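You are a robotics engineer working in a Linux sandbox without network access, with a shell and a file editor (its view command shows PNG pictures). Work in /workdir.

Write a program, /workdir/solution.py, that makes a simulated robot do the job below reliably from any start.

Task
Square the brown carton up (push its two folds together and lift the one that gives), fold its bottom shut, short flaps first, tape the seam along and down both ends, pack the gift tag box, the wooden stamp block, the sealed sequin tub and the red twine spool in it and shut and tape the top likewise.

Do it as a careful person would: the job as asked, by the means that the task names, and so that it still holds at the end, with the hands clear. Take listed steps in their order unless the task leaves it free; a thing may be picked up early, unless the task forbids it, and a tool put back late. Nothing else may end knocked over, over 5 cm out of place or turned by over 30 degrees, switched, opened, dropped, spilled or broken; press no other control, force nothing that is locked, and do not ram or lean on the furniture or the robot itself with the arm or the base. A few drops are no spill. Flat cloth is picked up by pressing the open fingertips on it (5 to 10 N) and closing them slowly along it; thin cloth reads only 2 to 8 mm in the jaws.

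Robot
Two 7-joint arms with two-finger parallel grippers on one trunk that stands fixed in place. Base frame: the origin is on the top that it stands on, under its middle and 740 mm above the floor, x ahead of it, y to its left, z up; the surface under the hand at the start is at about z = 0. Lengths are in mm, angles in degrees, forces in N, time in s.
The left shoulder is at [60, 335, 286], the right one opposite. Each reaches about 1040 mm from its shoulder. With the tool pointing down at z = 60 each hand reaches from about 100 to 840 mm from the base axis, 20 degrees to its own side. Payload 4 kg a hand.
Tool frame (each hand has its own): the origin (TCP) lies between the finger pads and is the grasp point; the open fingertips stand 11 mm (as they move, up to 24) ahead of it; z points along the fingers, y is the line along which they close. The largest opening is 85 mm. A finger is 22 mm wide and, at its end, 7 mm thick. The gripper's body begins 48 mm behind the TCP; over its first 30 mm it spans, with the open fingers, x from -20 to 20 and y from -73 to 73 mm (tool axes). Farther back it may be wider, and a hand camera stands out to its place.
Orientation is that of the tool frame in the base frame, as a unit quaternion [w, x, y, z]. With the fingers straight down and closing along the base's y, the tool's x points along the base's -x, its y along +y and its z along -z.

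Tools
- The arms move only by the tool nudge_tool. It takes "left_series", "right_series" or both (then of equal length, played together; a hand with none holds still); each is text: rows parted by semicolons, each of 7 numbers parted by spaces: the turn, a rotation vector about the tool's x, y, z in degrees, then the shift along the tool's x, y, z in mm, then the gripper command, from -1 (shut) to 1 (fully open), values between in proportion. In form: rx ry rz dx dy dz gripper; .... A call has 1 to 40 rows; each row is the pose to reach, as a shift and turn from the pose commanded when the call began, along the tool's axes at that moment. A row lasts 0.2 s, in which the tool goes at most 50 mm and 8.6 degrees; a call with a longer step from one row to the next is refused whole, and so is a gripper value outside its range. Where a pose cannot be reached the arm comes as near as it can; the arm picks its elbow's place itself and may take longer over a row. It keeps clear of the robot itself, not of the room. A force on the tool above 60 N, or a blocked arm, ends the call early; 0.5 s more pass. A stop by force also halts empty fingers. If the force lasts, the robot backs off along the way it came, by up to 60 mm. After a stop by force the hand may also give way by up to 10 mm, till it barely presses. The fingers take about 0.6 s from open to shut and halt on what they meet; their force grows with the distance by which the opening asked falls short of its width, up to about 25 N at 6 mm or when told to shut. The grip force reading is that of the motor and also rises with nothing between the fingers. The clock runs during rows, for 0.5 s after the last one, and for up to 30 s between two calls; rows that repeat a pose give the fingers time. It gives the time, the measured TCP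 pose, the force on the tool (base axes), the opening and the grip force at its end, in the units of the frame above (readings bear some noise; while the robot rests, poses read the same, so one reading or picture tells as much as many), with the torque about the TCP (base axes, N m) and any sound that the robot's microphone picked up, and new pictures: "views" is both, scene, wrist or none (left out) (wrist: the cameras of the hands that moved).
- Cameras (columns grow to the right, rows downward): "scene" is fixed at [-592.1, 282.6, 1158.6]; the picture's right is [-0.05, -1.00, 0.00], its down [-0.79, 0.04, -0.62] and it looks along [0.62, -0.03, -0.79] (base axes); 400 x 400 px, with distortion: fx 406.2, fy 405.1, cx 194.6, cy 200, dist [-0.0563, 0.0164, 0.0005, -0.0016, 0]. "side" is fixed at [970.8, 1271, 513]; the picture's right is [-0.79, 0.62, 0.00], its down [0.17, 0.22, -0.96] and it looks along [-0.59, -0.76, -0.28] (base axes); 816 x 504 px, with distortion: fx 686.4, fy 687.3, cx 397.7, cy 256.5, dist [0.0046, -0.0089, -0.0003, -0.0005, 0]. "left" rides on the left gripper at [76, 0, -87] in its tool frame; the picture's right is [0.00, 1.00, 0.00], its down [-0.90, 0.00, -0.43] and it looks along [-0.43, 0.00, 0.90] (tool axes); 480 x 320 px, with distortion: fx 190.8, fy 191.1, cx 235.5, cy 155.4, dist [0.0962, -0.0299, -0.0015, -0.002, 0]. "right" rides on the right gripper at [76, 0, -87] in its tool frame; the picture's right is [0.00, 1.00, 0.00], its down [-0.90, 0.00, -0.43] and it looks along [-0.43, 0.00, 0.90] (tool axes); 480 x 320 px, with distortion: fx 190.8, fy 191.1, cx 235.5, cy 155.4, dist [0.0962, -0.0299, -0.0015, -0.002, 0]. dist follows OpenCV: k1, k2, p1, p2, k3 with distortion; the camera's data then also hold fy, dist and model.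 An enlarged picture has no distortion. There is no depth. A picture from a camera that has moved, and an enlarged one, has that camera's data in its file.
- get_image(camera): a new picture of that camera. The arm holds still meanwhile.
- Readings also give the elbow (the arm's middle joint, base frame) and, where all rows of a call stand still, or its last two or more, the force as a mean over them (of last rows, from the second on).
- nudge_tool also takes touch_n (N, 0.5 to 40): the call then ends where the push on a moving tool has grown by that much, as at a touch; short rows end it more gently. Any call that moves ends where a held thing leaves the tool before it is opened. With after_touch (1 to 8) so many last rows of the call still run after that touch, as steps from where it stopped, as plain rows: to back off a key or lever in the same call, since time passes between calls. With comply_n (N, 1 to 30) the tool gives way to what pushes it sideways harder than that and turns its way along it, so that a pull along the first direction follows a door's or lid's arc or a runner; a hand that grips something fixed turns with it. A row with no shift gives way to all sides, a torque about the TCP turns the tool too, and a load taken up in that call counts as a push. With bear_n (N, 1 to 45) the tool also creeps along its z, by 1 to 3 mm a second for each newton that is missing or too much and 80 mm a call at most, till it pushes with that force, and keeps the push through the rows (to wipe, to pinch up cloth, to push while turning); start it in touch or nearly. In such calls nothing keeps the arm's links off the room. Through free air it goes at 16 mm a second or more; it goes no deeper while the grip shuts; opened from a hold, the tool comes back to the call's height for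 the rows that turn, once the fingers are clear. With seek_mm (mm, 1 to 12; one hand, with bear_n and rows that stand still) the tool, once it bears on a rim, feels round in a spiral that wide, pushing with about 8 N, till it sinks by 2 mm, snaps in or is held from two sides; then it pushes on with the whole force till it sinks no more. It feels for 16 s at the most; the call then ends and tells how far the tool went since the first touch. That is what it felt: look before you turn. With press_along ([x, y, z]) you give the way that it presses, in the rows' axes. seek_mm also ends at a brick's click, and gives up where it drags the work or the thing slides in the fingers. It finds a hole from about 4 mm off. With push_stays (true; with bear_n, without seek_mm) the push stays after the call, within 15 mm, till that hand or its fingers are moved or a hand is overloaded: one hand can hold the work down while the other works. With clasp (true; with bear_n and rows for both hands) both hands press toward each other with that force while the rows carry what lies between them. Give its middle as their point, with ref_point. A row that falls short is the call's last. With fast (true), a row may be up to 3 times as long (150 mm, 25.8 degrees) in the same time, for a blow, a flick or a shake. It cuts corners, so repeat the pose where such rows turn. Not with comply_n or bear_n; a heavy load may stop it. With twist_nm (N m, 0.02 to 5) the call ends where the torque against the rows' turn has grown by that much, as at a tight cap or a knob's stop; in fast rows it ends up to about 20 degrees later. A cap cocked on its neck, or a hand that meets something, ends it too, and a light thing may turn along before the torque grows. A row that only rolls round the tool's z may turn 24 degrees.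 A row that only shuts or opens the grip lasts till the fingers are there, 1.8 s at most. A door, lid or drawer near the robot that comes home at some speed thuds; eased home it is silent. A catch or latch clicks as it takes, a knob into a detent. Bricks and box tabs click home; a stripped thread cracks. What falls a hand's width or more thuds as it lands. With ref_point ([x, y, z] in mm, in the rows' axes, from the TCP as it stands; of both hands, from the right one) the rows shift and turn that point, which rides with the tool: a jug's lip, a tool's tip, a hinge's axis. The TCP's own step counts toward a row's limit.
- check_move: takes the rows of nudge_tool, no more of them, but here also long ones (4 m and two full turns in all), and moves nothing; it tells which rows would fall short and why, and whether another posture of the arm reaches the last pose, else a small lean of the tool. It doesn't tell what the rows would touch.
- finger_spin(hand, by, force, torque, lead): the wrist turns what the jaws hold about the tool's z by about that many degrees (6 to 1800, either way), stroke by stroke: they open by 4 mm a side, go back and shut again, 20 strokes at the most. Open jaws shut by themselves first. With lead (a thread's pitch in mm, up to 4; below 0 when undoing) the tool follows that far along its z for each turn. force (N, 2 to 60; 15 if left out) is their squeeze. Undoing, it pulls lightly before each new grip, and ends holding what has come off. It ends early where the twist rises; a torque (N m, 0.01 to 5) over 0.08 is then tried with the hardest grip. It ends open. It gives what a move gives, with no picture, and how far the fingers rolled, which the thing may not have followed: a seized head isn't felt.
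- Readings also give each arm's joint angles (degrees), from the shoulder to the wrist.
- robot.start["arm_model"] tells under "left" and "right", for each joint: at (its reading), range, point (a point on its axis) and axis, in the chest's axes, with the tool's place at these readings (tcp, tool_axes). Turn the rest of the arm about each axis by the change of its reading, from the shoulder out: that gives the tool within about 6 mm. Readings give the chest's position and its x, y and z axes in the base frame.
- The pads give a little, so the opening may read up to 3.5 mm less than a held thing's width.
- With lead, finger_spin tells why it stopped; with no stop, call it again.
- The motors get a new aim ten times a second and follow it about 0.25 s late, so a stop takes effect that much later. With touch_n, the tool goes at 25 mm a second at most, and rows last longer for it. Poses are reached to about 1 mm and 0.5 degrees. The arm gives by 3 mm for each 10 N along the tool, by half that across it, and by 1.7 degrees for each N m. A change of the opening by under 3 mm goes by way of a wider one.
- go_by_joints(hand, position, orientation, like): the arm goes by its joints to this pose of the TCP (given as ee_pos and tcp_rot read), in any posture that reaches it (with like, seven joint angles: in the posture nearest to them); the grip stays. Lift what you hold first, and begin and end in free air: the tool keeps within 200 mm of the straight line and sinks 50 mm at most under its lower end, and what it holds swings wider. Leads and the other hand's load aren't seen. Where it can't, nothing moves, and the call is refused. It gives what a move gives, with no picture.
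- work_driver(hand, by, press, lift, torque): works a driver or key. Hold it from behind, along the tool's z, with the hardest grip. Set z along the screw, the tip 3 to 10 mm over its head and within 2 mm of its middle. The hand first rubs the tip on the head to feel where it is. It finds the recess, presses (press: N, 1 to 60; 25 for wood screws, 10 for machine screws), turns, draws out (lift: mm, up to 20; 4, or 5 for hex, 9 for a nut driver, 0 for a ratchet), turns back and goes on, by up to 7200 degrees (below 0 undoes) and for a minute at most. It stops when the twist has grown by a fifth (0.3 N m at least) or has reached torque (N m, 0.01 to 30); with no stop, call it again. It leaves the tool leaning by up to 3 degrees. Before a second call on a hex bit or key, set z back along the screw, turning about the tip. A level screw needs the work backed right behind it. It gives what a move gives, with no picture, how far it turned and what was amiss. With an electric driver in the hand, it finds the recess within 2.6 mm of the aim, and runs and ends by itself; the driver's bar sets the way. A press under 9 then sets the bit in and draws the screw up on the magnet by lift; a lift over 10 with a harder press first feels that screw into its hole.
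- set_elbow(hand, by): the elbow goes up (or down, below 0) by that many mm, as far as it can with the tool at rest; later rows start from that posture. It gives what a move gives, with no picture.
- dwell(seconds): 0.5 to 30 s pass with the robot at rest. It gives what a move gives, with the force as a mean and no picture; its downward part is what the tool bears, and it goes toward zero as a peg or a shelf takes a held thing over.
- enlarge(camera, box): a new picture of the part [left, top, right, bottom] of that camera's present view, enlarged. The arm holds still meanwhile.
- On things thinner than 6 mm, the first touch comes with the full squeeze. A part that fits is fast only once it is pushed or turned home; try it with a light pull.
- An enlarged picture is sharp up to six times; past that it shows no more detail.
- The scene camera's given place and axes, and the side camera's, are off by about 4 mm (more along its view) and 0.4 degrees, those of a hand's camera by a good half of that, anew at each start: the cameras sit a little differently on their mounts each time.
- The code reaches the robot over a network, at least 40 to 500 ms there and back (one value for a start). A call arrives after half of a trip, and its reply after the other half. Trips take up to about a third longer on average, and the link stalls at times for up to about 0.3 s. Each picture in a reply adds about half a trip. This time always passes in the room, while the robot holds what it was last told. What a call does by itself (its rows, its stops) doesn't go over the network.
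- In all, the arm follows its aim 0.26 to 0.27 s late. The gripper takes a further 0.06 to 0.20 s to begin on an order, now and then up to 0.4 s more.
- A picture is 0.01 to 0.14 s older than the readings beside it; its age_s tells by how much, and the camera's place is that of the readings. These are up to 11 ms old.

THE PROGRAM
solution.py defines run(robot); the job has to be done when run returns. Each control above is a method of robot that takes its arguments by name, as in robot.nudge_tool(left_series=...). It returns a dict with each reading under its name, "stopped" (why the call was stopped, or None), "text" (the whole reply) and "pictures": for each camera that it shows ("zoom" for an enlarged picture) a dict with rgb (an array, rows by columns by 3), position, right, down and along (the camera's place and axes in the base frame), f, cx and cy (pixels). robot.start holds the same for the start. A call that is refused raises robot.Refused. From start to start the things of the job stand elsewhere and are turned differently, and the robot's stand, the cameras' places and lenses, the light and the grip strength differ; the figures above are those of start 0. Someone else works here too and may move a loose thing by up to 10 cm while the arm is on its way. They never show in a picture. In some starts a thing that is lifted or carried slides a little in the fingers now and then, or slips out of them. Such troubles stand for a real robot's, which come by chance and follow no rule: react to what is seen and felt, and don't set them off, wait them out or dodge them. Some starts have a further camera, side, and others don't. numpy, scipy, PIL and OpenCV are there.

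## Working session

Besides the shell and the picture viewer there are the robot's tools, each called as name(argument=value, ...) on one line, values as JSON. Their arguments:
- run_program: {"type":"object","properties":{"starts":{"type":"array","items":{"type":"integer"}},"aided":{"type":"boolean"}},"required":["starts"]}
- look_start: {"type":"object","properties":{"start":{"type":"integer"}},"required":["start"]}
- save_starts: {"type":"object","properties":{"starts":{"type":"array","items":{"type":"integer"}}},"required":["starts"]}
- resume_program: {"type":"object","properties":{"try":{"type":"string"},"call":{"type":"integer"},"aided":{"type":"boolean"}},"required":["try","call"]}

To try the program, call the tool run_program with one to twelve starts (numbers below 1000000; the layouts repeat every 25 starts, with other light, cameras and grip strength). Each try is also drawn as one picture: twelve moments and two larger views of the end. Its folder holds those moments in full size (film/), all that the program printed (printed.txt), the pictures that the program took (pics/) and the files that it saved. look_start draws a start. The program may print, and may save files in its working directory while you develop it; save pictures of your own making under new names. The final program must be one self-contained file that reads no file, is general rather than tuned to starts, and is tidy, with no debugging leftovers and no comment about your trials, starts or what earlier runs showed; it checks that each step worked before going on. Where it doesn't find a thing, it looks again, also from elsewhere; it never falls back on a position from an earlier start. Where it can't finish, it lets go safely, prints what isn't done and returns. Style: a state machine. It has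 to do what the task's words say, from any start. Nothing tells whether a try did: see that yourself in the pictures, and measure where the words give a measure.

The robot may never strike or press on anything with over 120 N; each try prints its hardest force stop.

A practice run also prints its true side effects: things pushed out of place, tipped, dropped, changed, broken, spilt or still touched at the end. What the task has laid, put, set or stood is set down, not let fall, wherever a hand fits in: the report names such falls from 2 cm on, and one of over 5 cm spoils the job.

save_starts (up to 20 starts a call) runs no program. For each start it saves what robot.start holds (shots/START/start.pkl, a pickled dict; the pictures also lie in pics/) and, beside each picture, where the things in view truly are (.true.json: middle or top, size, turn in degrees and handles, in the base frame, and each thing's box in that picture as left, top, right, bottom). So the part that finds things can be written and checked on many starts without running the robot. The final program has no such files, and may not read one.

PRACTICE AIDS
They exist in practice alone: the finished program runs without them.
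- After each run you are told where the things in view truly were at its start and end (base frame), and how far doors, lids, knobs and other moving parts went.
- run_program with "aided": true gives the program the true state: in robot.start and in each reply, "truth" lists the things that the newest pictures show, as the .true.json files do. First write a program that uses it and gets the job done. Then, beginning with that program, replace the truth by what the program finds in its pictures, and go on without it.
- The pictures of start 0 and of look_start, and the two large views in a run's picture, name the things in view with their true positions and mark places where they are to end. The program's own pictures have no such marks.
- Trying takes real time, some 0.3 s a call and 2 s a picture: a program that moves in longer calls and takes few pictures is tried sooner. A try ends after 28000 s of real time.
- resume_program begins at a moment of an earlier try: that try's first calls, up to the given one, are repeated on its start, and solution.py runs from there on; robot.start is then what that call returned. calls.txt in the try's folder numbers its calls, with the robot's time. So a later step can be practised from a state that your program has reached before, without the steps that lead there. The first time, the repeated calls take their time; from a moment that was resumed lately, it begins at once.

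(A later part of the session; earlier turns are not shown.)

```bash
cd /workdir && cat src/f_moves.py src/d_things.py
```

```text
# ---------------------------------------------------------------------------------------------- poses for each step

STATION = Spot((314, 280), 45)          # where both arms reach all sides of the carton
HANDOVER = Spot((170, -180), -90)       # where both arms can take the tape gun
EASY_REACH = 520
FOLD_PAST = 135                         # card springs back, so each crease is folded further than it is to stay
SHORT_FLAP_PAST = {'bottom up': 138, 'upright': 117}
SPLAY = 24                              # how far a long flap is bent outward to stand upright again
BITE = 7                                # how far the hands press in on the folds
SPIN = 156                              # the hands' spin that rolls the carton by about a quarter turn
ROLL_HEIGHT = 168
ROLL_DRIFT = vec(0, -8, -12)            # how far the carton moves off the fingertips while it rolls on them
TAIL = 48                               # how far the tape goes down each end wall
# Postures of the left arm from which the whole stroke of the tape gun can be made.
STROKE_POSTURES = vec([-1, -72, -50, 125, -28, 66, -164], [-10, -80, -40, 125, -37, 74, -150],
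                      [-20, -88, -30, 125, -43, 85, -138])
STROKE_ELBOW = 606                      # the height of its elbow that leads on from the middle of the stroke


def view_from(target, distance, side, lean=0):
    """The pose from which the hand's camera looks down on target, past the open fingers, from that side."""
    orientation = leaning(heading(side), lean)
    camera = target + distance * (UP * cos(lean + 14) + heading(side) * sin(lean + 14))
    return camera - orientation @ HAND_CAMERA, orientation, OPEN


def grip_pose(spot, point, turn, opening):
    """The fingertips straight down at a point of a thing that is slid along the bench."""
    return fingertips_at(spot.at(*point), leaning(heading(spot.yaw + turn), 0), opening)


def fold_poses(flat, opened, tipped, slid, bite=0.0):
    """Both hands at the folds of a carton that is opened, tipped up on its middle crease and slid by so much."""
    crease = flat.at(slid - LONG_WALL / 2, z=2)
    left = crease + LONG_WALL * (flat.x * cos(tipped) + UP * sin(tipped))
    right = crease + SHORT_WALL * (-flat.x * cos(opened - tipped) + UP * sin(opened - tipped))
    poses = []
    for fold, out, lean in ((left, flat.x, np.interp(opened, [45, 120], [0, 30])), (right, -flat.x, tipped * .4)):
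        orientation = leaning(out, lean, camera=flat.x)
        across = out * cos(lean) - UP * sin(lean)
        overlap = np.interp(fold[2], [2, 12, 110], [-22 * sin(lean), 0, 8])
        poses.append(fingertips_at(fold + across * 11 - out * bite + orientation[:, 2] * overlap, orientation, 42))
    return poses


def clasp_pose(carton, side, height, spin, gap):
    """One hand's fingertips on the middle of its end wall, the hand spun about its own axis."""
    orientation = leaning(carton.x * side, 35) @ rot(UP, -side * spin)
    return fingertips_at(carton.at(side * (HALF_LENGTH + 1 + gap), z=height), orientation, normal=carton.x * side)


def on_flap(hinge, inward, angle, radius):
    """A point on the outside of a flap that is folded in by that angle, and the flap's normal."""
    normal = UP * sin(angle) - inward * cos(angle)
    return hinge + radius * (inward * sin(angle) + UP * cos(angle)) + 2 * normal, normal


def flap_pose(hinge, inward, angle, radius, orientation):
    point, normal = on_flap(hinge, inward, angle, radius)
    return fingertips_at(point, orientation, normal=normal)


def short_flap_poses(carton, middle, side, spin, last):
    """One hand folding the short flap at its own end past level, as it springs back."""
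    hinge, out = carton.at(side * HALF_LENGTH, 0, middle + SHORT_HINGE), carton.x * side
    orientation = leaning(out, 30) @ rot(UP, spin)
    return [flap_pose(hinge, -out, angle, 52, orientation) for angle in sweep(-22, last)]


def splay_poses(carton, middle, side, spin, first):
    """One hand's fingertips inside the front (side 1) or the back (side -1) long flap, bending it outward."""
    hinge, out = carton.at(0, side * HALF_WIDTH, middle + LONG_HINGE), carton.y * side
    orientation = leaning(unit(carton.x * side + out / 4), 33) @ rot(UP, spin)
    return [flap_pose(hinge, out, angle, 54, orientation) for angle in sweep(-first, SPLAY)]


def astride_pose(carton, middle, height):
    """The left hand's open fingertips over the ends of both short flaps, leaving room for the back flap."""
    return fingertips_at(carton.at(0, 33, middle + SHORT_HINGE + height), leaning(-carton.y, 8, camera=carton.y), OPEN)


def long_flap_poses(carton, middle, side, x, orientation, first, last):
    """One hand folding the front (side 1) or the back (side -1) long flap."""
    hinge = carton.at(x, side * HALF_WIDTH, middle + LONG_HINGE)
    return [flap_pose(hinge, -side * carton.y, angle, 54, orientation) for angle in sweep(first, last)]


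def edge_poses(carton, middle, x, orientation, first, last):
    """The ends of the shut fingers on the back flap's edge, drawing it in. Their push keeps the carton in place."""
    hinge = carton.at(x, -HALF_WIDTH, middle + LONG_HINGE)
    return [fingertips_at(hinge + FLAP * (UP * cos(angle) + carton.y * sin(angle)), orientation)
            for angle in sweep(first, last, 4)]


def seam_pose(carton, height, opening):
    """The right hand's fingertips either side of the seam, near the end that the tape gun comes to last."""
    orientation = leaning(heading(carton.yaw - 110), 20, camera=heading(carton.yaw - 150))
    return fingertips_at(carton.at(48, 0, height + 5.5), orientation, opening)


def aside_pose(carton, height, lean, turn):
    """The right hand's fingertips on the back flap, out of the tape gun's way, its camera turned from the back."""
    orientation = leaning(-carton.y, lean, camera=heading(carton.yaw - 90 - turn))
    return fingertips_at(carton.at(48, -56, height), orientation, normal=UP)


def gun_lifts(gun, lie, hold):
    """Ways up from the bench for the hand with the gun: straight, or first out from under what stands over it."""
    grip = placed(gun_frame(gun, lie), hold)
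    return [[shifted(grip, gun.axes @ by) for by in ((0, 0, 0), (0, 0, 15), (*out, 25), (*out, 160))]
            for out in ((0, 0), (0, -30), (-50, 0), (-30, -50), (0, 30))]


def roller_pose(carton, x, z, lean, tilt, hold):
    """The hand's pose with the gun's roller there over the seam, its handle leaning forward and tilted back."""
    gun = rot(carton.x, tilt) @ axes(carton.y, -UP * cos(lean) - carton.x * sin(lean))
    return placed((carton.at(x, 0, z) - gun @ ROLLER, gun), hold)


def stroke_poses(carton, lid, tilt, hold):
    """The first half of the tape gun's stroke: up the near end wall and along the seam."""
    wall, top = HALF_LENGTH + ROLLER_RADIUS, lid + ROLLER_RADIUS
    points = ((-wall - 30, lid, -30), (-wall, lid - TAIL, -30), (-wall, top, -24), (-104, top, -19), (-85, top, -15),
              (-65, top, -10), (0, top, 0))
    return [roller_pose(carton, *point, tilt, hold) for point in points]


def packing_poses(carton, item, place):
    """The hand's way with an item: over the carton, down clear of its ends, over that place along it and down on it."""
    bottom, clear = FLOOR + item.support, np.clip(place, -50, 34)
    stops = (clear, OPEN_END + LID + 30), (clear, 80), (place, bottom + 20), (place, bottom)
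    return [item.grip(carton.moved(x, turn=180 * (place > 0)), base) for x, base in stops]


def leaflet_grips(leaflet):
    """Ways to pinch the leaflet's board, at its top edge or at a side edge."""
    slope = UP * sin(LEAFLET_SLOPE) - leaflet.y * cos(LEAFLET_SLOPE)
    edges = (0, 300, 0), (180, 300, -40), (-180, 300, 30), (204, 170, 80), (204, 230, 85), (-204, 170, -80)
    return [(leaflet.at(x, LEAFLET[1][1]) + slope * up, axes(-slope * cos(turn) - leaflet.x * sin(turn), across))
            for x, up, turn in edges for across in np.outer((1, -1), leaflet.x * cos(turn) - slope * sin(turn))]


def leaflet_place(home):
    """Where the leaflet is to stand: at home, or eased back by the finger's width or two that the carton needs."""
    def gap(spot):
        return apart(STATION.outline(*STANDING), spot.outline(*LEAFLET))

    spots = [Spot(home.centre - STATION.y * back, home.yaw + turn)
             for back in range(0, 31, 3) for turn in range(-12, 13, 2)]
    return home if gap(home) > 5 else max(spots, key=lambda spot: min(gap(spot), 22) - .4 * abs(spot.yaw - home.yaw)
                                          - .2 * norm(spot.centre - home.centre))


class Floor:
    """Finds room on the bench, and ways along it, for the things that are slid about."""

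    def __init__(self, bench, leaflet, bases):
        self.bench, self.leaflet = bench, leaflet.outline(*LEAFLET)
        self.left_base = bases[0]
        self.posts = [disc(centre, 52) for centre in (*bases, vec(0, 0))]

    def room(self, outline, others=(), overhang=0):
        """The gap that an outline keeps to the leaflet, the robot's feet, the bench's edges and the others."""
        inside = self.bench.local(np.c_[outline, np.zeros(len(outline))])[:, :2]
        edges = min(overhang - inside.max(), (inside - [BENCH[0][0], BENCH[1][0]]).min())
        if edges < -20:
            return edges
        return min(edges, *[apart(outline, other) for other in (self.leaflet, *self.posts, *others)])

    def flat_place(self):
        """Where the flat carton has room to open."""
        def worth(spot):
            away = .03 * norm(spot.centre - STATION.centre) + .3 * abs(spot.yaw - STATION.yaw)
            return min(self.room(spot.outline(*FLAT), overhang=30), 14) - away

        return max((STATION.moved(x, y, turn) for x in (0, 20, *range(120, 211, 15)) for y in range(0, 101, 4)
                    for turn in (0, 4, -4, 8, -8)), key=worth)

    def nearest_free(self, shape, home, others, suits=bool):
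        """The place nearest to home that suits, keeps clear of the others and is within reach of the left arm."""
        def cost(spot):
            stretch = max(0, norm(spot.centre - self.left_base) - EASY_REACH)
            return norm(spot.centre - home.centre) + 2.5 * abs(spot.yaw - home.yaw) + stretch

        shifts = range(-440, 441, 20)
        spots = [Spot(home.centre + self.bench.x * x + self.bench.y * y, home.yaw + turn)
                 for x in shifts for y in shifts for turn in (0, 15, -15, 30, -30, 45, -45)]
        enough, tight = min(10, self.room(home.outline(*shape), overhang=25)), []
        for spot in sorted(spots, key=cost):
            room = self.room(spot.outline(*shape), others, overhang=25)
            if room < enough:
                tight.append((room // 3, spot))
            elif suits(spot):
                return spot
        tight = [spot for _, spot in sorted(tight, key=lambda entry: -entry[0])[:40]]
        return next(filter(suits, tight), tight[0])

    def clearings(self, shape, home, others):
        """A spread of places on the bench that keep clear of the others, the nearest to home first."""
        spots, kept = [self.bench.moved(x, y, turn) for x in range(-1240, 0, 40) for y in range(-740, 0, 40)
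                       for turn in range(0, 360, 30)], []
        for spot in sorted(spots, key=lambda spot: norm(spot.centre - home.centre)):
            if self.room(spot.outline(*shape), others, -30) > 12 and not any(spot.near(old, 70, 10) for old in kept):
                kept.append(spot)
                if len(kept) == 60:
                    break
        return kept

    def way(self, shape, start, goal, others):
        """Places that lead smoothly from start to goal, past the leaflet and the others."""
        others = [self.leaflet, *others]
        needs = [min(14, *[apart(end.outline(*shape), other) for end in (start, goal)]) for other in others]
        aside, count = heading(bearing(goal.centre - start.centre) + 90), int(norm(goal.centre - start.centre) / 50) + 2
        costs, ways, last = np.zeros(1), [[start]], start.outline(*shape)[None]
        for share in np.arange(1, count + 1) / count:
            straight = start.toward(goal, share)
            spots = [goal] if share == 1 else [Spot(straight.centre + aside * by, straight.yaw + turn)
                                               for by in range(-150, 151, 10) for turn in range(-30, 31, 10)]
            outlines = np.array([spot.outline(*shape) for spot in spots])
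            lack = [sum(max(0, need - apart(outline, other)) for other, need in zip(others, needs))
                    for outline in outlines]
            totals = costs + ((outlines[:, None] - last) ** 2).sum((2, 3)) / 2000
            ways = [ways[before] + [spot] for before, spot in zip(totals.argmin(1), spots)]
            costs, last = totals.min(1) + lack, outlines
        return ways[0]

    def parking(self, tray, flat, suits):
        """A place for the tray that suits and is out of the way of all that is done with the carton."""
        flat_place = self.flat_place()
        core = (FLAT[0][0] + 15, FLAT[0][1]), (FLAT[1][0] + 15, FLAT[1][1] - 15)
        camera = np.clip(flat_place.local(STATION.at(280))[0], 190, 225)
        work = [hull(np.r_[flat.outline(*core), flat_place.outline(*core)]), flat_place.outline(*FLAT),
                flat_place.outline((0, 150), (-130, 130)), flat_place.outline((0, camera), (-30, 30)),
                STATION.outline((-150, 150), (-90, 140))]
        return self.nearest_free(TRAY, tray, work, suits)
# ---------------------------------------------------------------------------------------------- the things
# Bench, leaflet and carton share one convention: x runs along the bench toward the left arm, y toward its front.

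BENCH = (-1280, 0), (-780, 0)           # from the left end of its front edge
BENCH_PARTS = (-250, -200), (-640, -220), (-1020, -90), (-250, -520), (-1020, -480)
LEAFLET, LEAFLET_SLOPE = ((-210, 210), (-96, 96)), 60
TRAY = (-100, 100), (-140, 140)
TRAY_RIM, TRAY_FLOOR = 10, 4
FLAT = (-260, 110), (-125.5, 125.5)     # from the middle of the wall that stays on the bench
LONG_WALL, SHORT_WALL, FLAP = 220, 150, 75
HALF_LENGTH, HALF_WIDTH = 112, 77       # from the carton's middle to the hinges of its flaps
SHORT_HINGE, LONG_HINGE, LID = 48, 52, 52   # heights over the middle of the walls
OPEN_END = 127
# For each way that the carton stands: the height of its walls' middle, and how far it reaches in y and z.
STANCES = {'tube': (78, (-OPEN_END, OPEN_END), 158), 'bottom up': (OPEN_END, (-79, 79), 2 * OPEN_END),
           'on its side': (78, (-LID, OPEN_END), 158), 'upright': (LID, (-79, 79), LID + OPEN_END)}
SHUTTING = {'bottom up': 'bottom', 'upright': 'top'}
FLAP_RESTS = (0, 81), (0, 81), (0, 53, 90), (0, 53, 90)     # as made, folded and sprung back, taped down
STANDING = (-HALF_LENGTH - 3, HALF_LENGTH + 3), (-HALF_WIDTH - 2, HALF_WIDTH + 2)
FLOOR, CEILING = 8, 103                 # of the room in the upright carton

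# The tape gun's frame: the origin is in the handle, x points to the nose and z up when it lies flat.
GUN, GUN_ROLLING = ((-55, 252), (-47, 82)), ((-62, 255), (-80, 80))
ROLLER, ROLLER_RADIUS = vec(238, -33, 0), 11
GUN_PARTS = {'handle': box((-58, 69), (-9, 12), (-14, 14)), 'roll': drum(128, 28, 53, -24, 24),
             'hub': drum(128, 28, 37, 26), 'under hub': drum(128, 28, 37, -26), 'knob': drum(128, 28, 12, 30),
             'roller': drum(*ROLLER[:2], ROLLER_RADIUS, -24, 24),
             'plate': np.c_[[54, 54, 158, 238, 231, 158], [-14, 40, 40, -28, -38, -25], [-29] * 6]}
GUN_BALLS = vec([-40, 0, 0, 20], [-10, 0, 0, 20], [190, -10, 0, 35], [235, -28, 0, 32],
                *[[133 + 26 * cos(angle), 27 + 26 * sin(angle), 0, 33] for angle in range(0, 360, 72)])
HANDLE = 21, 32                         # its width and its height
GUN_WEIGHT = 4.3
# How the gun lies: rolled about its handle, its nose raised, and so far off the bench. It can rest in five ways.
GUN_LIES = LIES_FLAT, _, _, _, ON_NOSE = (0, 0, 0), (90, 7, 0), (180, 4, 0), (-90, 22, 0), (-90, -48, 0)
# For each side that it may be held from: how it is set down so that it can be taken up from its top side next.
GUN_TURNED = LIES_FLAT, (30, -6, 0), ON_NOSE, ON_NOSE


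def gun_frame(gun, lie):
    """The gun's origin and axes when it lies at that spot in that way."""
    rolled, raised, off = lie
    turn = rot(Y, -raised) @ rot(X, rolled)
    return gun.at(z=off - min((part @ turn[2]).min() for part in GUN_PARTS.values())), gun.axes @ turn


def side_up(lie):
    """Which of the gun's sides is up; 0 is its top side."""
    return round(lie[0] / 90) % 4


def gun_hold(side, lean=50):
    """The hand's pose on the handle from that side, in the gun's frame. At lean 50 the handle rests on the palm."""
    turn = rot(X, -90 * side)
    return turn @ vec(30, 0, (2, 8, 5, 2)[side]), turn @ leaning(-X, lean, camera=X)


GUN_GRIP = gun_hold(0)


def gun_in_hand(hold):
    """Balls that wrap the gun, in the frame of a hand that has this pose on it."""
    return np.c_[(GUN_BALLS[:, :3] - hold[0]) @ hold[1], GUN_BALLS[:, 3]]


class Item:
    """A thing to pack: its size and looks, its place along the carton and what it stands on there, and how it is held.

    The hand leans by `lean` toward the carton's middle and grips at `hold`: so far along its length and so high.
    """

    def __init__(self, name, size, colour, round_, place, support, lean, hold):
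        self.name, self.size, self.colour, self.round = name, size, colour, round_
        self.place, self.support, self.lean, self.hold = place, support, lean, vec(hold[0], 0, hold[1])
        self.symmetry = 180 if size[0] != size[1] else 0 if round_ else 90

    def toppled(self):
        """The same thing on its side."""
        length, width, height = self.size
        return Item(self.name, (length, height, width), self.colour, self.round, self.place, self.support, self.lean,
                    (self.hold[0], width - 10))

    def grip(self, spot, base):
        """The pose of the hand that holds it when it stands at that spot and height."""
        return spot.place(self.hold) + UP * base, leaning(spot.x, self.lean)

    def in_hand(self):
        """Balls that wrap it, in the frame of the hand that holds it."""
        length, width, height = self.size
        centres = vec(*[(x, 0, height / 2) for x in ((width - length) / 2, (length - width) / 2)]) - self.hold
        return np.c_[centres @ leaning(vec(1, 0, 0), self.lean), [36, 36]]


ITEMS = [Item('gift tag box', (110, 54, 32), 'teal', False, 54, 0, 15, (15, 31)),
         Item('wooden stamp block', (52, 52, 24), 'wood', False, 58, 32, 15, (0, 25)),
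         Item('sealed sequin tub', (44, 44, 50), 'pink', True, -85, 0, 21, (0, 38)),
         Item('red twine spool', (45, 45, 60), 'red', True, -32, 0, 10, (0, 44))]

STEPS = {'square': 'squaring the carton up', 'bottom': 'shutting and taping its bottom',
         **{item.name: f'packing the {item.name}' for item in ITEMS},
         'top': 'shutting and taping its top', 'tidy': 'putting the tape gun and the tray back'}


def room_solids(bench):
    (end, _), (back, _) = BENCH
    return [bench.block((end, 1000), (back, 0), (-200, 0), 'bench'),
            bench.block((end - 500, 1000), (back - 500, back), (-800, 2000), 'wall'),
            bench.block((end - 500, end + 5), (back, 2000), (-800, 2000), 'wall'),
            bench.block((end, 50), (back, back + 250), (730, 1100), 'shelf')]


def leaflet_solids(leaflet):
    foot, top = leaflet.at(y=96), leaflet.at(y=96 - 306 * cos(LEAFLET_SLOPE), z=306 * sin(LEAFLET_SLOPE))
    board = Block((foot + top) / 2, vec(210, 4, norm(top - foot) / 2), axes(top - foot, leaflet.x), 'leaflet')
    return [board, leaflet.block((-135, 135), (-96, 26), (0, 120), 'leaflet'),
            leaflet.block(*LEAFLET, (0, 3), 'leaflet')]


def carton_solids(carton, stance):
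    _, ys, top = STANCES[stance]
    return [carton.block((-HALF_LENGTH - 3, HALF_LENGTH + 3), ys, (0, top), 'carton')]


def item_solids(item, spot):
    length, width, height = item.size
    return [spot.block((-length / 2, length / 2), (-width / 2, width / 2), (0, TRAY_FLOOR + height), item.name)]


def gun_solids(gun, lie):
    origin, frame = gun_frame(gun, lie)
    centres, radii = origin + GUN_BALLS[:, :3] @ frame.T, GUN_BALLS[:, 3]
    return [Balls(centres[:2], radii[:2], 'handle'), Balls(centres[2:], radii[2:], 'gun')]
```

```bash
cd /workdir && cat src/c_rig.py; cat dev/build.py dev/overlay.py dev/sum.sh
```

```text
# ---------------------------------------------------------------------------------------------- moving the arms

class Hand:
    """One arm and its gripper: what was last read, what was last asked for and what it carries."""

    def __init__(self, name, start):
        self.name, self.chain, self.eye = name, Chain(start, name), Eye()
        self.load, self.weight = None, 0.0
        self.read(start)
        self.pose, self.opening = self.measured, min(self.width, OPEN)
        if name in start['pictures']:
            self.eye.sight(start['pictures'][name], self.measured, self.width)

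    def read(self, reply):
        w, x, y, z = reply[self.name + '_tcp_rot']
        self.measured = vec(*reply[self.name + '_ee_pos']), Rotation.from_quat([x, y, z, w]).as_matrix()
        self.force = vec(*reply[self.name + '_contact_force']) + UP * self.weight
        self.width = reply[self.name + '_width']
        self.q = vec(*reply[self.name + '_joint angles'])

    def shape(self, opening=None):
        balls = hand_balls(self.width if opening is None else opening)
        return balls if self.load is None else np.r_[balls, self.load]

    def usual(self, q):
        """Which postures lie on the one side of the wrist or shoulder that this arm works on."""
        return q[:, 5] > -5 if self.name == 'left' else (q[:, 1] < 0) & (q[:, 2] < 0)


class Rig:
    """Both arms, moved by absolute poses. A pose is (position, orientation) or (position, orientation, opening)."""

    def __init__(self, robot):
        self.robot = robot
        self.left, self.right = Hand('left', robot.start), Hand('right', robot.start)
        self.scenery, self.bench = {}, None
        self.heard = []
        self.rng = np.random.default_rng(0)

    def call(self, control, **arguments):
        try:
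            reply = getattr(self.robot, control)(**arguments)
        except self.robot.Refused as refusal:
            raise NoWay(f'{control} was refused: {refusal}') from None
        if 'left_ee_pos' in reply:
            self.left.read(reply)
            self.right.read(reply)
        for sounds in re.findall(r'heard: (.*)', reply['text']):
            self.heard += re.findall(r'[a-z]+', sounds)
        return reply

    def wait(self, seconds):
        self.call('dwell', seconds=seconds)

    def sight(self, hand):
        picture = self.call('get_image', camera=hand.name)['pictures'][hand.name]
        return hand.eye.sight(picture, hand.measured, hand.width)

    def move(self, paths, mm=45, deg=8, **options):
        """Takes each hand through its poses, in step and along straight lines. Tells whether a touch ended it."""
        while True:
            rows = self.rows(paths, mm, deg)
            total = len(next(iter(rows.values())))
            done, touched = self.play({hand: series[:40] for hand, series in rows.items()}, options)
            if touched or done == total:
                return touched
            paths = {hand: series[done:] for hand, series in rows.items()}

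    def go(self, hand, *poses, **options):
        return self.move({hand: poses}, **options)

    def grip(self, hand, opening):
        self.go(hand, (*hand.pose, opening), (*hand.pose, opening))

    def elbow_to(self, hand, height):
        self.call('set_elbow', hand=hand.name, by=float(height - hand.chain.forward(hand.q)[2][0, 3, 2]))

    @staticmethod
    def rows(paths, mm, deg):
        rows = {hand: [(*hand.pose, hand.opening)] for hand in paths}
        for poses in zip(*paths.values()):
            count = max(step_count(rows[hand][-1], pose, mm + 1e-6, deg + 1e-6) for hand, pose in zip(paths, poses))
            for series, pose in zip(rows.values(), poses):
                opening = pose[2] if len(pose) > 2 else series[-1][2]
                series += [(*step, opening) for step in steps(series[-1], pose, count)]
        return {hand: series[1:] for hand, series in rows.items()}

    def play(self, rows, options):
        """One call of the arms. Gives the number of rows that are done and whether a touch ended it."""
        def text(hand, row):
            position, orientation = hand.pose
            numbers = *turn_between(orientation, row[1]), *(row[0] - position) @ orientation, row[2] / OPEN * 2 - 1
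            return ' '.join(f'{number:.3f}' for number in numbers)

        series = {hand.name + '_series': ';'.join(text(hand, row) for row in rows[hand]) for hand in rows}
        reply = self.call('nudge_tool', **series, **options)
        stop, done = reply['stopped'] or '', len(next(iter(rows.values())))
        stop_row = re.search(r'stopped in row (\d+)', stop)
        if stop_row:
            done = min(done, int(stop_row[1]))
        short = any(float(mm) > 6 or float(deg) > 4
                    for mm, deg in re.findall(r'short by ([\d.]+) mm and ([\d.]+) deg', reply['text']))
        for hand in rows:
            *pose, hand.opening = rows[hand][done - 1]
            hand.pose = hand.measured if stop or short or norm(hand.force) < 2 else tuple(pose)
            if 'bear_n' in options and not stop:
                hand.pose = shifted(hand.measured, -GIVE * hand.force)
        if stop:
            self.left.pose, self.right.pose = self.left.measured, self.right.measured
        for hand in (self.left, self.right):
            emptied = hand.width < EMPTY or 'held thing left' in stop and hand.name + ' hand' in stop
            if hand.load is not None and emptied:
                raise Trouble('the load slipped out of the fingers')
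        if stop and 'as much as was asked' not in stop and 'held thing left' not in stop:
            raise Trouble(stop.split(';')[0])
        if short:
            raise NoWay('a pose is out of reach')
        return done, 'as much as was asked' in stop

    def other(self, hand):
        return self.right if hand is self.left else self.left

    def obstacles(self, hand, ignoring=()):
        """What the arm can meet. Where the hands work side by side, the 'other hand' alone may be ignored."""
        other = self.other(hand)
        solids = [*TRUNK, other.chain.pedestal, *sum(self.scenery.values(), [])]
        if 'other arm' not in ignoring:
            (centres,), radii = other.chain.balls(other.q, other.shape())
            solids += [Balls(centres[:WRIST], radii[:WRIST], 'other arm'),
                       Balls(centres[WRIST:], radii[WRIST:], 'other arm', slice(2, WRIST)),
                       Balls(centres[WRIST:], radii[WRIST:], 'other hand', slice(WRIST, None))]
        return [solid for solid in solids if solid.name not in ignoring]

    def rate(self, hand, poses, ignoring=(), shape=None, like=None, later=()):
        """Postures at the first pose, best first, each with the room that it keeps while it follows the rest."""
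        chain, obstacles = hand.chain, [*self.obstacles(hand, ('bench', *ignoring)), *later]
        if shape is None:
            shape = hand.shape(max((pose[2] for pose in poses if len(pose) > 2), default=None))
        q, there = chain.follow(poses[0], hand.q if like is None else like, 20)
        spread = chain.postures(poses[0]) if like is None else q[:0]
        first = q = np.r_[spread[hand.usual(spread)], q[there]]
        room = np.full(len(q), 50.0)
        for pose in track(poses):
            if not len(q):
                break
            q, there = chain.follow(pose, q, 5)
            room = np.minimum.reduce([room, chain.clearance(q, shape, obstacles), chain.slack(q) * 2.5])
            alive = there & (room > -30)
            q, first, room = q[alive], first[alive], room[alive]
        order = np.argsort(.08 * norm(first - hand.q, axis=1) - room)
        return [(first[i], room[i]) for i in order]

    def best(self, hand, choices, enough=20, least=-15, **options):
        """The number of the first list of poses that leaves enough room, else of the one that leaves most."""
        most, found = least, None
        for number, poses in enumerate(choices):
            room = max((room for _, room in self.rate(hand, poses, **options)), default=-math.inf)
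            if room >= enough:
                return number
            if room > most:
                most, found = room, number
        return found

    def choose(self, hand, choices, **options):
        number = self.best(hand, choices, **options)
        if number is None:
            raise NoWay(f'the {hand.name} hand cannot get there')
        return choices[number]

    def pair(self, paths, ignoring):
        """A posture for each arm at its first pose, such that both can follow the rest in step and stay apart."""
        firsts, rooms, ways = [], [], []
        for hand, poses in paths.items():
            rated = self.rate(hand, poses, (*ignoring, 'other arm'))[:30]
            if not rated:
                raise NoWay(f'the {hand.name} hand cannot get there')
            q, room = map(np.array, zip(*rated))
            firsts.append(q)
            rooms.append(room)
            way = [q := hand.chain.follow(pose, q, 8)[0] for pose in poses]
            ways.append([hand.chain.balls(q, hand.shape()) for q in way[::len(way) // 8 + 1] + way[-1:]])
        room = np.minimum.outer(*rooms)
        for (centres, radii), (others, other_radii) in zip(*ways):
            gaps = norm(centres[:, None, :, None] - others[:, None], axis=-1) - np.add.outer(radii, other_radii)
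            gaps[..., WRIST:, WRIST:] = math.inf
            room = np.minimum(room, gaps.min((2, 3)) - 15)
        costs = np.add.outer(*[.08 * norm(q - hand.q, axis=1) for hand, q in zip(paths, firsts)]) - room
        return [q[i] for q, i in zip(firsts, np.unravel_index(costs.argmin(), costs.shape))]

    def travel(self, hand, poses, **options):
        """Takes the hand round all obstacles to the first pose, in a posture that suits the poses after it.

        A load is carried by a short way, low, and over the bench rather than over the floor.
        """
        chain, obstacles, goals, loaded = hand.chain, self.obstacles(hand), [], hand.load is not None
        opening = poses[0][2] if len(poses[0]) > 2 else hand.opening
        shape = np.r_[hand.shape(), hand_balls(opening)[len(HAND_BALLS):]]
        rated = self.rate(hand, poses, **options)
        least = np.clip(max((room for _, room in rated), default=0) - 10, -12, 20)
        for goal, room in rated:
            if room >= least and all(np.abs(goal - other).max() > 25 for other in goals):
                goals.append(goal)
        extra = vec(*[10 * solid.name.startswith('other') for solid in obstacles], 0)

        def spare(q):
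            return (chain.gaps(q, shape, obstacles).min(2).T - margins).min(1)

        def carried(q):
            """Where the load is, and how far inside the bench's edges."""
            position, orientation, _, _ = chain.forward(q)
            middle = position + orientation @ hand.load[:, :3].mean(0)
            return middle, -self.bench.local(middle)[:, :2].max(1)

        def free(q):
            good = (spare(q) > 0) & (chain.forward(q)[0][:, 2] < 680) & (chain.slack(q) > slack)
            return good & (carried(q)[1] > inland) if loaded else good

        def cost(paths):
            middle, inside = (part.reshape(*paths.shape[:2], -1) for part in carried(paths.reshape(-1, 7)))
            toll = np.maximum(middle[:, 1:, 2], 130) / 200 + np.maximum(170 - inside[:, 1:, 0], 0) / 60
            joints = norm(np.diff(paths, axis=1), axis=2) ** 2 / 10 + np.maximum(8 - chain.slack(paths[:, 1:]), 0)
            return (joints + toll * norm(np.diff(middle, axis=1), axis=2)).sum(1)

        stages = [(16, 700, 60), (12, 2000, 30)] * loaded + [(22, 400, -1e3), (14, 1000, -1e3), (10, 4000, -1e3)]
        for (most, attempts, inland), goal in itertools.product(stages, goals[:4]):
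            ends = np.array([hand.q, goal])
            margins = np.minimum(most + extra, chain.gaps(ends, shape, obstacles).min((1, 2)) - 1)
            slack = min(1, *chain.slack(ends) - 1)
            inland = min(inland, *carried(ends)[1] - 5) if loaded else inland
            path = joint_path(hand.q, goal, free, chain.limits * .97, attempts, self.rng)
            if path:
                path = eased(path, free, cost, self.rng) if loaded else path
                return self.trace(hand, path, (*poses[0][:2], opening), lambda q: spare(q)[0] > -6)
        raise NoWay(f'no free way for the {hand.name} arm')

    def trace(self, hand, path, goal, safe):
        """Follows a path of postures by rows, and sets the elbow right wherever the rows would let it stray."""
        chain = hand.chain
        postures = np.concatenate([np.linspace(a, b, int(np.abs(b - a).max()) + 2)[1:] for a, b in zip(path, path[1:])])
        poses = [(*pose, goal[2]) for pose in zip(*chain.forward(postures)[:2])][:-1] + [goal]
        marks, last = [], hand.pose
        for i, pose in enumerate(poses):
            if i + 1 == len(poses) or step_count(last, poses[i + 1], 46, 8) > 1 or i - ([0] + marks)[-1] > 12:
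                marks.append(i)
                last = pose
        while marks:
            q, count = hand.q, 0
            for i in marks:
                q, there = chain.follow(poses[i], q, 6)
                stray = np.abs(q - postures[i]).max()
                if count and (not there[0] or stray > 30 or stray > 5 and (chain.slack(q)[0] < 4 or not safe(q))):
                    break
                count += 1
            self.go(hand, *[poses[i] for i in marks[:count]], mm=49, deg=8.5)
            i, marks = marks[count - 1], marks[count:]
            if np.abs(hand.q - postures[i]).max() > 6:
                x, y, z, w = Rotation.from_matrix(poses[i][1]).as_quat().tolist()
                self.call('go_by_joints', hand=hand.name, position=poses[i][0].tolist(), orientation=[w, x, y, z],
                          like=postures[i].tolist())
                hand.pose = hand.measured


#!/usr/bin/env python3
"""build.py [final] [truth] [quiet] [tries=N] [stop=state[:n]] [from=RUN:CALL] [extra=file]"""
import sys, glob, pickle, os, py_compile
os.chdir('/workdir'); A = dict((a.split('=') + [True])[:2] for a in sys.argv[1:])
text = ''.join(open(f).read() for f in sorted(glob.glob('src/[a-z]_*.py')))
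if 'final' not in A:
    resume = ''
    if 'from' in A:
        run, call = A['from'].split(':'); d = glob.glob('runs/%s*' % run)[0]; m = sorted(glob.glob('%s/mem%03d_*.pkl' % (d, int(call))), key=os.path.getmtime)[-1]
        n = d.split('start')[1]; st = [f for f in sorted(glob.glob('runs/*_start%s/start.pkl' % n))][-1]
        resume = pickle.dumps((pickle.load(open(st, 'rb')), pickle.load(open(m, 'rb')))).hex(); print(m)
    stop = (A['stop'].split(':') + [1])[:2] if 'stop' in A else None
    if stop: stop[1] = int(stop[1])
    text += '\nSTATE = %r' % A.get('state')
    text += '\nTRUTH, VERBOSE, TRIES, STOP = %r, %r, %d, %r\nRESUME = %r\n' % ('truth' in A, 'quiet' not in A, int(A.get('tries', 99)), stop, resume) + open('dev/overlay.py').read()
    if 'extra' in A: text += open(A['extra']).read()
else:
    text = ''.join(l for l in text.splitlines(True) if not l.rstrip().endswith('# dev'))
    hook = '    def enter(self, state):\n        return getattr(self, state)()\n\n'; assert hook in text
    text = text.replace(hook, '').replace('self.enter(state)', 'getattr(self, state)()').rstrip() + '\n'
open('solution.py', 'w').write(text); py_compile.compile('solution.py', doraise=True)


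# ================================================================ development overlay
import pickle, os, time
from PIL import Image
np.set_printoptions(precision=1, suppress=True, linewidth=170)
DEV = dict(n=0, truth={}, shots=0, job=None, t=0, fresh={}, entered=['setup'], rss=0)
import builtins
def print(*a, loud=False, **k):
    if _mock() or loud or (a and isinstance(a[0], str) and not a[0].startswith(('#', '==', ' ')) and ': ' in a[0]): builtins.print(*a)
    if not _mock():
        with open('log.txt', 'a') as f: builtins.print(*a, file=f)
def uv(p): return vec((p[0]+p[1])/2**.5,(p[0]-p[1])/2**.5,p[2])
def _note(r):
    if r.get('truth'): DEV['fresh']={t['name']:t for t in r['truth']}; DEV['truth'].update(DEV['fresh'])
_call = Rig.call
def call(self, control, **k):
    DEV['n'] += 1
    r = _call(self, control, **k); _note(r); DEV['t'] = r.get('t', DEV['t'])
    if control == 'get_image' and not _mock():
        h = getattr(self, k['camera']); j = DEV['job']
        pickle.dump(dict(kind=DEV['entered'][-1], view=r['pictures'][h.name], truth=DEV['fresh'], all=DEV['truth'], hand=h.name, pose=h.measured, width=h.width, slips=list(h.eye.slips),
                         args={k: _code(v) for k, v in vars(j).items() if k not in ('rig', 'left', 'right')}), open('w%03d_%s.pkl' % (DEV['n'], DEV['entered'][-1]), 'wb'))
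    if control in ('nudge_tool', 'go_by_joints', 'dwell', 'set_elbow') and VERBOSE:
        extra = ' | '.join(l for l in r['text'].split('\n') if l and not l.startswith(('t:', 'left_', 'right_', 'chest', 'pictures', 'left joints', 'right joints', 'hardest', 'stops so')))
        extra = extra.replace('the force on the tool changed by as much as was asked', 'touch').split('; the commanded')[0] + (' heard' + extra.split('heard')[1] if 'heard' in extra and '; the commanded' in extra else '')
        for h in (self.left, self.right):
            if h.name + '_series' in k or k.get('hand') == h.name or control == 'dwell':
                print('#%d t%.0f %s %s' % (DEV['n'], DEV['t'], control[0], h.name[0]), uv(h.measured[0]), 'F', uv(h.force), 'w%.0f' % h.width, np.round(h.q).astype(int), 'oF %s' % uv(o.force) if norm((o := self.left if h is self.right else self.right).force) > 2.5 and o.name + '_series' not in k else '', extra[:200]); extra = ''
    return r
Rig.call = call
def _code(v):
    if isinstance(v, Spot): return ('spot', v.centre.tolist(), v.yaw)
    if isinstance(v, dict): return {k: _code(x) for k, x in v.items() if k != 'clearings'}
    if isinstance(v, list) and v and isinstance(v[0], Spot): return None
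    if isinstance(v, Item): return ('item', v.name, v not in ITEMS)
    return v
def _decode(v):
    if isinstance(v, tuple) and v and isinstance(v[0], str) and v[0] == 'spot': return Spot(v[1], v[2])
    if isinstance(v, dict): return {k: _decode(x) for k, x in v.items()}
    if isinstance(v, tuple) and v and isinstance(v[0], str) and v[0] == 'item': i = next(i for i in ITEMS if i.name == v[1]); return i.toppled() if v[2] else i
    return v
def brief():
    out = []
    for n, t in sorted(DEV['fresh'].items()):
        if 'now' in t:
            if abs(t['now']) > 1.5 and 'back wall' not in n and 'right wall' not in n: out.append('%s=%g' % (n.replace('brown carton ', '').replace(' flap', '').replace('bottom', 'B').replace('top', 'T'), t['now']))
        elif n == 'brown carton': out.append('carton %s yaw %d tilt %d' % (np.round(uv(t['centre'])).astype(int).tolist(), t['yaw'], t['tilt']))
    print('    truth:', ', '.join(out))
def snap(name, P=None, size=520, cam=None):
    job = DEV['job']; rig = job.rig
    if _mock(): return
    cams = DEV['cams']; cam = cam if cam in cams else 'side' if 'side' in cams else 'scene'; c = cams[cam]
    P = STATION.at(z=130) if P is None else P
    d = P - c['position']; z = d @ c['along']; u = vec(c['cx'] + c['f'] * (d @ c['right']) / z, c['cy'] + c['f'] * (d @ c['down']) / z)
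    H, W = {'scene': (400, 400), 'side': (504, 816)}[cam]; r = min(size / 2 * c['f'] / z, H / 2); a = W / H
    u = np.clip(u, [r * a, r], [W - r * a, H - r])
    p = rig.call('enlarge', camera=cam, box=[int(x) for x in (u[0] - r * a, u[1] - r, u[0] + r * a, u[1] + r)])['pictures']['zoom']
    Image.fromarray(p['rgb']).save('s%03d_%s.png' % (DEV['n'], name)); brief()
_enter = Job.enter
def enter(self, state):
    DEV['job'] = self
    memory = dict(state=state, n=DEV['n'], truth=DEV['truth'], job={k: _code(v) for k, v in vars(self).items() if k not in ('rig', 'left', 'right', 'floor')},
                  slips={h.name: h.eye.slips for h in (self.left, self.right)}, hands={h.name: (h.pose, h.opening, h.load, h.weight) for h in (self.left, self.right)})
    if not _mock(): pickle.dump(memory, open('mem%03d_%s.pkl' % (DEV['n'], state), 'wb'))
    print('== %s at call %d, t %.0f cpu %.0f' % (state, DEV['n'], DEV['t'], time.process_time()))
    DEV['rss'] = __import__('resource').getrusage(0).ru_maxrss // 1000
    DEV['entered'] = DEV.get('entered', []) + [state]
    if STOP and DEV['entered'].count(STOP[0]) >= STOP[1]:
        snap('end')
        return None
    if not _mock() and DEV['truth'] and state in ('tape', 'put_gun_down', 'stow') and (self.left.load is not None or self.right.weight):
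        h = self.right if self.right.weight else self.left; self.rig.call('get_image', camera=h.name)
        for n, t in DEV['fresh'].items():
            if 'gun' in n and 'handles' in t: print('    in hand', (vec(*t['handles'][0]) - h.measured[0]) @ h.measured[1], (vec(*t['centre']) - h.measured[0]) @ h.measured[1], 'planned', -self.hold[0] @ self.hold[1], (vec(91, 17, 1) - self.hold[0]) @ self.hold[1])
            elif state == 'stow' and n == self.to_pack()[0].name: print('    in hand', (vec(*t['centre']) - h.measured[0]) @ h.measured[1], t['tilt'])
    if state == 'recover':
        DEV['troubles'] = DEV.get('troubles', 0) + 1; snap('trouble')
        if DEV['troubles'] >= TRIES: return None
    return _enter(self, state)
Job.enter = enter
def _spot(name, turn=0):
    t = DEV['truth'][name]; return Spot(t['centre'], t['yaw'] + turn)
def _mock(): return DEV.get('mock', False)
def _diff(a, name, turn=0, period=360):
    if name not in DEV['fresh']: return ''
    t = DEV['truth'][name]; b = Spot(t['handles'][0], t['yaw']) if 'gun' in name or 'dispenser' in name else _spot(name, turn)
    return 'err %s' % np.r_[b.local(a.centre)[:2], wrap(a.yaw - b.yaw, period or 1)]
_look = Worker.look
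def look(self, what, views, find):
    n = DEV['n']; found = r = _look(self, what, views, find); stance = None
    if isinstance(r, tuple): r, stance = r
    if isinstance(stance, Item): print('    lies', stance.size); stance = None
    if isinstance(r, Match) and not _mock():
        e = ''
        if stance and 'brown carton' in DEV['fresh']:
            t = DEV['truth']['brown carton']; s = Spot(t['centre'], r.spot.yaw + wrap(t['yaw'] - r.spot.yaw, 180))
            s = s.moved(-75 * cos(DEV['truth'].get('brown carton left wall', {}).get('now', 90)), {'bottom up': -77, 'upright': 77}.get(stance, 0))
            e = 'err %s' % np.r_[s.local(r.spot.centre)[:2], wrap(r.spot.yaw - s.yaw)]
        elif what == 'carton': e = _diff(r.spot, 'brown carton', 180)
        elif what == 'tray': e = _diff(r.spot, 'order tray', 0, 180)
        elif what == 'leaflet': e = _diff(r.spot, 'carton leaflet', 180)
        elif what == 'tape gun': e = ''.join(_diff(r.spot, n) for n in DEV['fresh'] if 'gun' in n or 'dispenser' in n)
        elif what in DEV['fresh']: e = _diff(r.spot, what, 0, next(i for i in ITEMS if i.name == what).symmetry)
        print('    seen', what, stance or '', uv(r.spot.centre)[:2], 'yaw %.1f' % r.spot.yaw, r.shape if len(r.shape) else '', 'share %.2f n %d' % (r.share, r.count), e)
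        if what == 'carton': brief()
    return found
Worker.look = look
def run(robot):
    DEV['mock'] = type(robot).__name__ == 'Mock'
    if RESUME:
        start, memory = pickle.loads(bytes.fromhex(RESUME)); robot.start.setdefault('arm_model', start['arm_model'])
        DEV['cams'] = start['pictures']
    else:
        DEV['cams'] = robot.start['pictures']
        if not _mock(): pickle.dump(dict(arm_model=robot.start['arm_model'], pictures={k: {a: b for a, b in c.items() if a != 'rgb'} for k, c in robot.start['pictures'].items()}), open('start.pkl', 'wb'))
    _note(robot.start); job = DEV['job'] = Job(robot); state = 'survey'
    if RESUME:
        vars(job).update(_decode(memory['job'])); DEV['n'] = memory['n']; DEV['truth'] = memory['truth']; state = STATE or memory['state']
        for h in (job.left, job.right):
            h.pose, h.opening, h.load, h.weight = memory['hands'][h.name]; h.read(robot.start)
            if h.weight: job.hold = job.hold or GUN_GRIP; h.load = gun_in_hand(job.hold)
            h.eye.slips = memory.get('slips', {}).get(h.name, h.eye.slips)
        job.leaflet_goal = job.leaflet_goal or job.leaflet
        job.gun_home = job.gun_home or job.gun; job.lost = job.lost if 'lost' in memory['job'] else None
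        if job.gun_rest and job.gun_rest.near(job.gun_home, 1): job.gun_rest = None; job.handled = True
        if job.stance != 'flat' and 'square' not in job.done: job.done.insert(0, 'square')
        job.furnish()
    if 'SETUP' in globals(): state = SETUP(job) or state
    job.run(state)
    print('== over at call %d, t %.0f' % (DEV['n'], DEV['t']), DEV['entered'][-1], 'MB', DEV['rss'], 'cpu %.0f' % time.process_time(), loud=True)
#!/bin/bash
# sum.sh run : the log without moves
for r in "$@"; do grep -v '^#' /workdir/runs/$r/log.txt | grep -v 'truth:' | sed 's/  */ /g; s/\[ /[/g; s/ \]/]/g; s/ at call /@/; s/, t [0-9]* cpu [0-9]*//; s/^ seen//; s/share //; s/== review@[0-9]*//; s/'"'"'rip'"'"', /r/g' | tr '\n' ' ' | sed 's/== /\n/g' | cut -c1-${W:-330}; echo; done
```

```bash
cd /workdir && ls runs/081_start214 runs/081_start214/pics | head -80; cat runs/081_start214/printed.txt; sed -n 392,440p runs/081_start214/calls.txt | cut -c1-200; ls runs/071_start114/mem* | tr '\n' ' '
```

```text
runs/081_start214:
calls.txt
film
film.png
pics
printed.txt
solution.py

runs/081_start214/pics:
000_left.json
000_left.png
000_right.json
000_right.png
000_scene.json
000_scene.png
000_side.json
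000_side.png
003_left.json
003_left.png
010_left.json
010_left.png
018_left.json
018_left.png
025_left.json
025_left.png
037_left.json
037_left.png
043_left.json
043_left.png
058_left.json
058_left.png
082_left.json
082_left.png
094_left.json
094_left.png
102_left.json
102_left.png
112_left.json
112_left.png
143_left.json
143_left.png
146_left.json
146_left.png
155_right.json
155_right.png
160_left.json
160_left.png
207_left.json
207_left.png
217_left.json
217_left.png
220_left.json
220_left.png
223_right.json
223_right.png
226_left.json
226_left.png
247_left.json
247_left.png
250_left.json
250_left.png
261_right.json
261_right.png
265_left.json
265_left.png
313_left.json
313_left.png
321_left.json
321_left.png
326_left.json
326_left.png
328_right.json
328_right.png
332_left.json
332_left.png
347_left.json
347_left.png
349_left.json
349_left.png
358_left.json
check_tape: the tape is not seen all along the bottom seam and down its ends
Not done: shutting and taping its top; putting the tape gun and the tray back
392 985.9 s nudge_tool
393 987.6 s nudge_tool
394 989.3 s nudge_tool
395 992.5 s nudge_tool
396 1000.3 s nudge_tool
397 1002.2 s nudge_tool
398 1003.4 s nudge_tool
399 1006.0 s nudge_tool
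400 1007.5 s nudge_tool
401 1007.6 s get_image
402 1012.1 s nudge_tool
403 1013.7 s go_by_joints
404 1014.5 s nudge_tool
405 1015.8 s nudge_tool
406 1017.3 s nudge_tool
407 1018.5 s nudge_tool
408 1019.7 s nudge_tool
409 1022.1 s nudge_tool
410 1023.1 s nudge_tool
411 1025.3 s nudge_tool
412 1026.1 s nudge_tool
413 1027.5 s nudge_tool
414 1028.9 s nudge_tool
415 1030.2 s nudge_tool
416 1032.6 s nudge_tool
417 1033.6 s nudge_tool
418 1036.5 s nudge_tool
419 1037.6 s go_by_joints
420 1039.3 s nudge_tool
421 1039.4 s get_image
422 1044.5 s nudge_tool
423 1045.6 s go_by_joints
424 1050.0 s nudge_tool
425 1051.3 s go_by_joints
426 1056.5 s nudge_tool
427 1058.9 s nudge_tool
428 1061.0 s nudge_tool
429 1061.1 s get_image
430 1065.5 s nudge_tool
431 1067.1 s go_by_joints
432 1067.9 s nudge_tool
433 1069.3 s nudge_tool
434 1070.7 s nudge_tool
435 1073.3 s nudge_tool
436 1074.3 s nudge_tool
437 1077.9 s nudge_tool
438 1078.7 s nudge_tool
439 1080.1 s nudge_tool
440 1081.5 s nudge_tool
runs/071_start114/mem000_survey.pkl runs/071_start114/mem008_review.pkl runs/071_start114/mem008_seek_gun.pkl runs/071_start114/mem014_clear_tray.pkl runs/071_start114/mem014_review.pkl runs/071_start114/mem027_clear_tray.pkl runs/071_start114/mem029_place_flat.pkl runs/071_start114/mem040_place_flat.pkl runs/071_start114/mem043_square_up.pkl runs/071_start114/mem061_check_square.pkl runs/071_start114/mem063_roll.pkl runs/071_start114/mem079_review.pkl runs/071_start114/mem082_fold_short.pkl runs/071_start114/mem088_review.pkl runs/071_start114/mem093_fold_long.pkl runs/071_start114/mem118_review.pkl runs/071_start114/mem120_take_gun.pkl runs/071_start114/mem128_hold_seam.pkl runs/071_start114/mem140_tape.pkl runs/071_start114/mem168_put_gun_down.pkl runs/071_start114/mem176_check_tape.pkl runs/071_start114/mem192_review.pkl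 runs/071_start114/mem195_roll.pkl runs/071_start114/mem216_review.pkl runs/071_start114/mem221_roll.pkl runs/071_start114/mem238_review.pkl runs/071_start114/mem241_pick.pkl runs/071_start114/mem251_stow.pkl runs/071_start114/mem258_review.pkl runs/071_start114/mem261_pick.pkl runs/071_start114/mem270_stow.pkl runs/071_start114/mem277_review.pkl runs/071_start114/mem280_pick.pkl runs/071_start114/mem288_stow.pkl runs/071_start114/mem295_review.pkl runs/071_start114/mem297_pick.pkl runs/071_start114/mem306_stow.pkl runs/071_start114/mem312_review.pkl runs/071_start114/mem314_fold_short.pkl runs/071_start114/mem319_review.pkl runs/071_start114/mem321_fold_long.pkl runs/071_start114/mem347_review.pkl runs/071_start114/mem349_take_gun.pkl runs/071_start114/mem356_hold_seam.pkl runs/071_start114/mem366_tape.pkl runs/071_start114/mem391_put_gun_down.pkl runs/071_start114/mem401_check_tape.pkl runs/071_start114/mem414_make_way.pkl runs/071_start114/mem414_return_gun.pkl runs/071_start114/mem414_review.pkl runs/071_start114/mem423_make_way.pkl runs/071_start114/mem425_return_tray.pkl runs/071_start114/mem435_return_tray.pkl runs/071_start114/mem437_finish.pkl 
```

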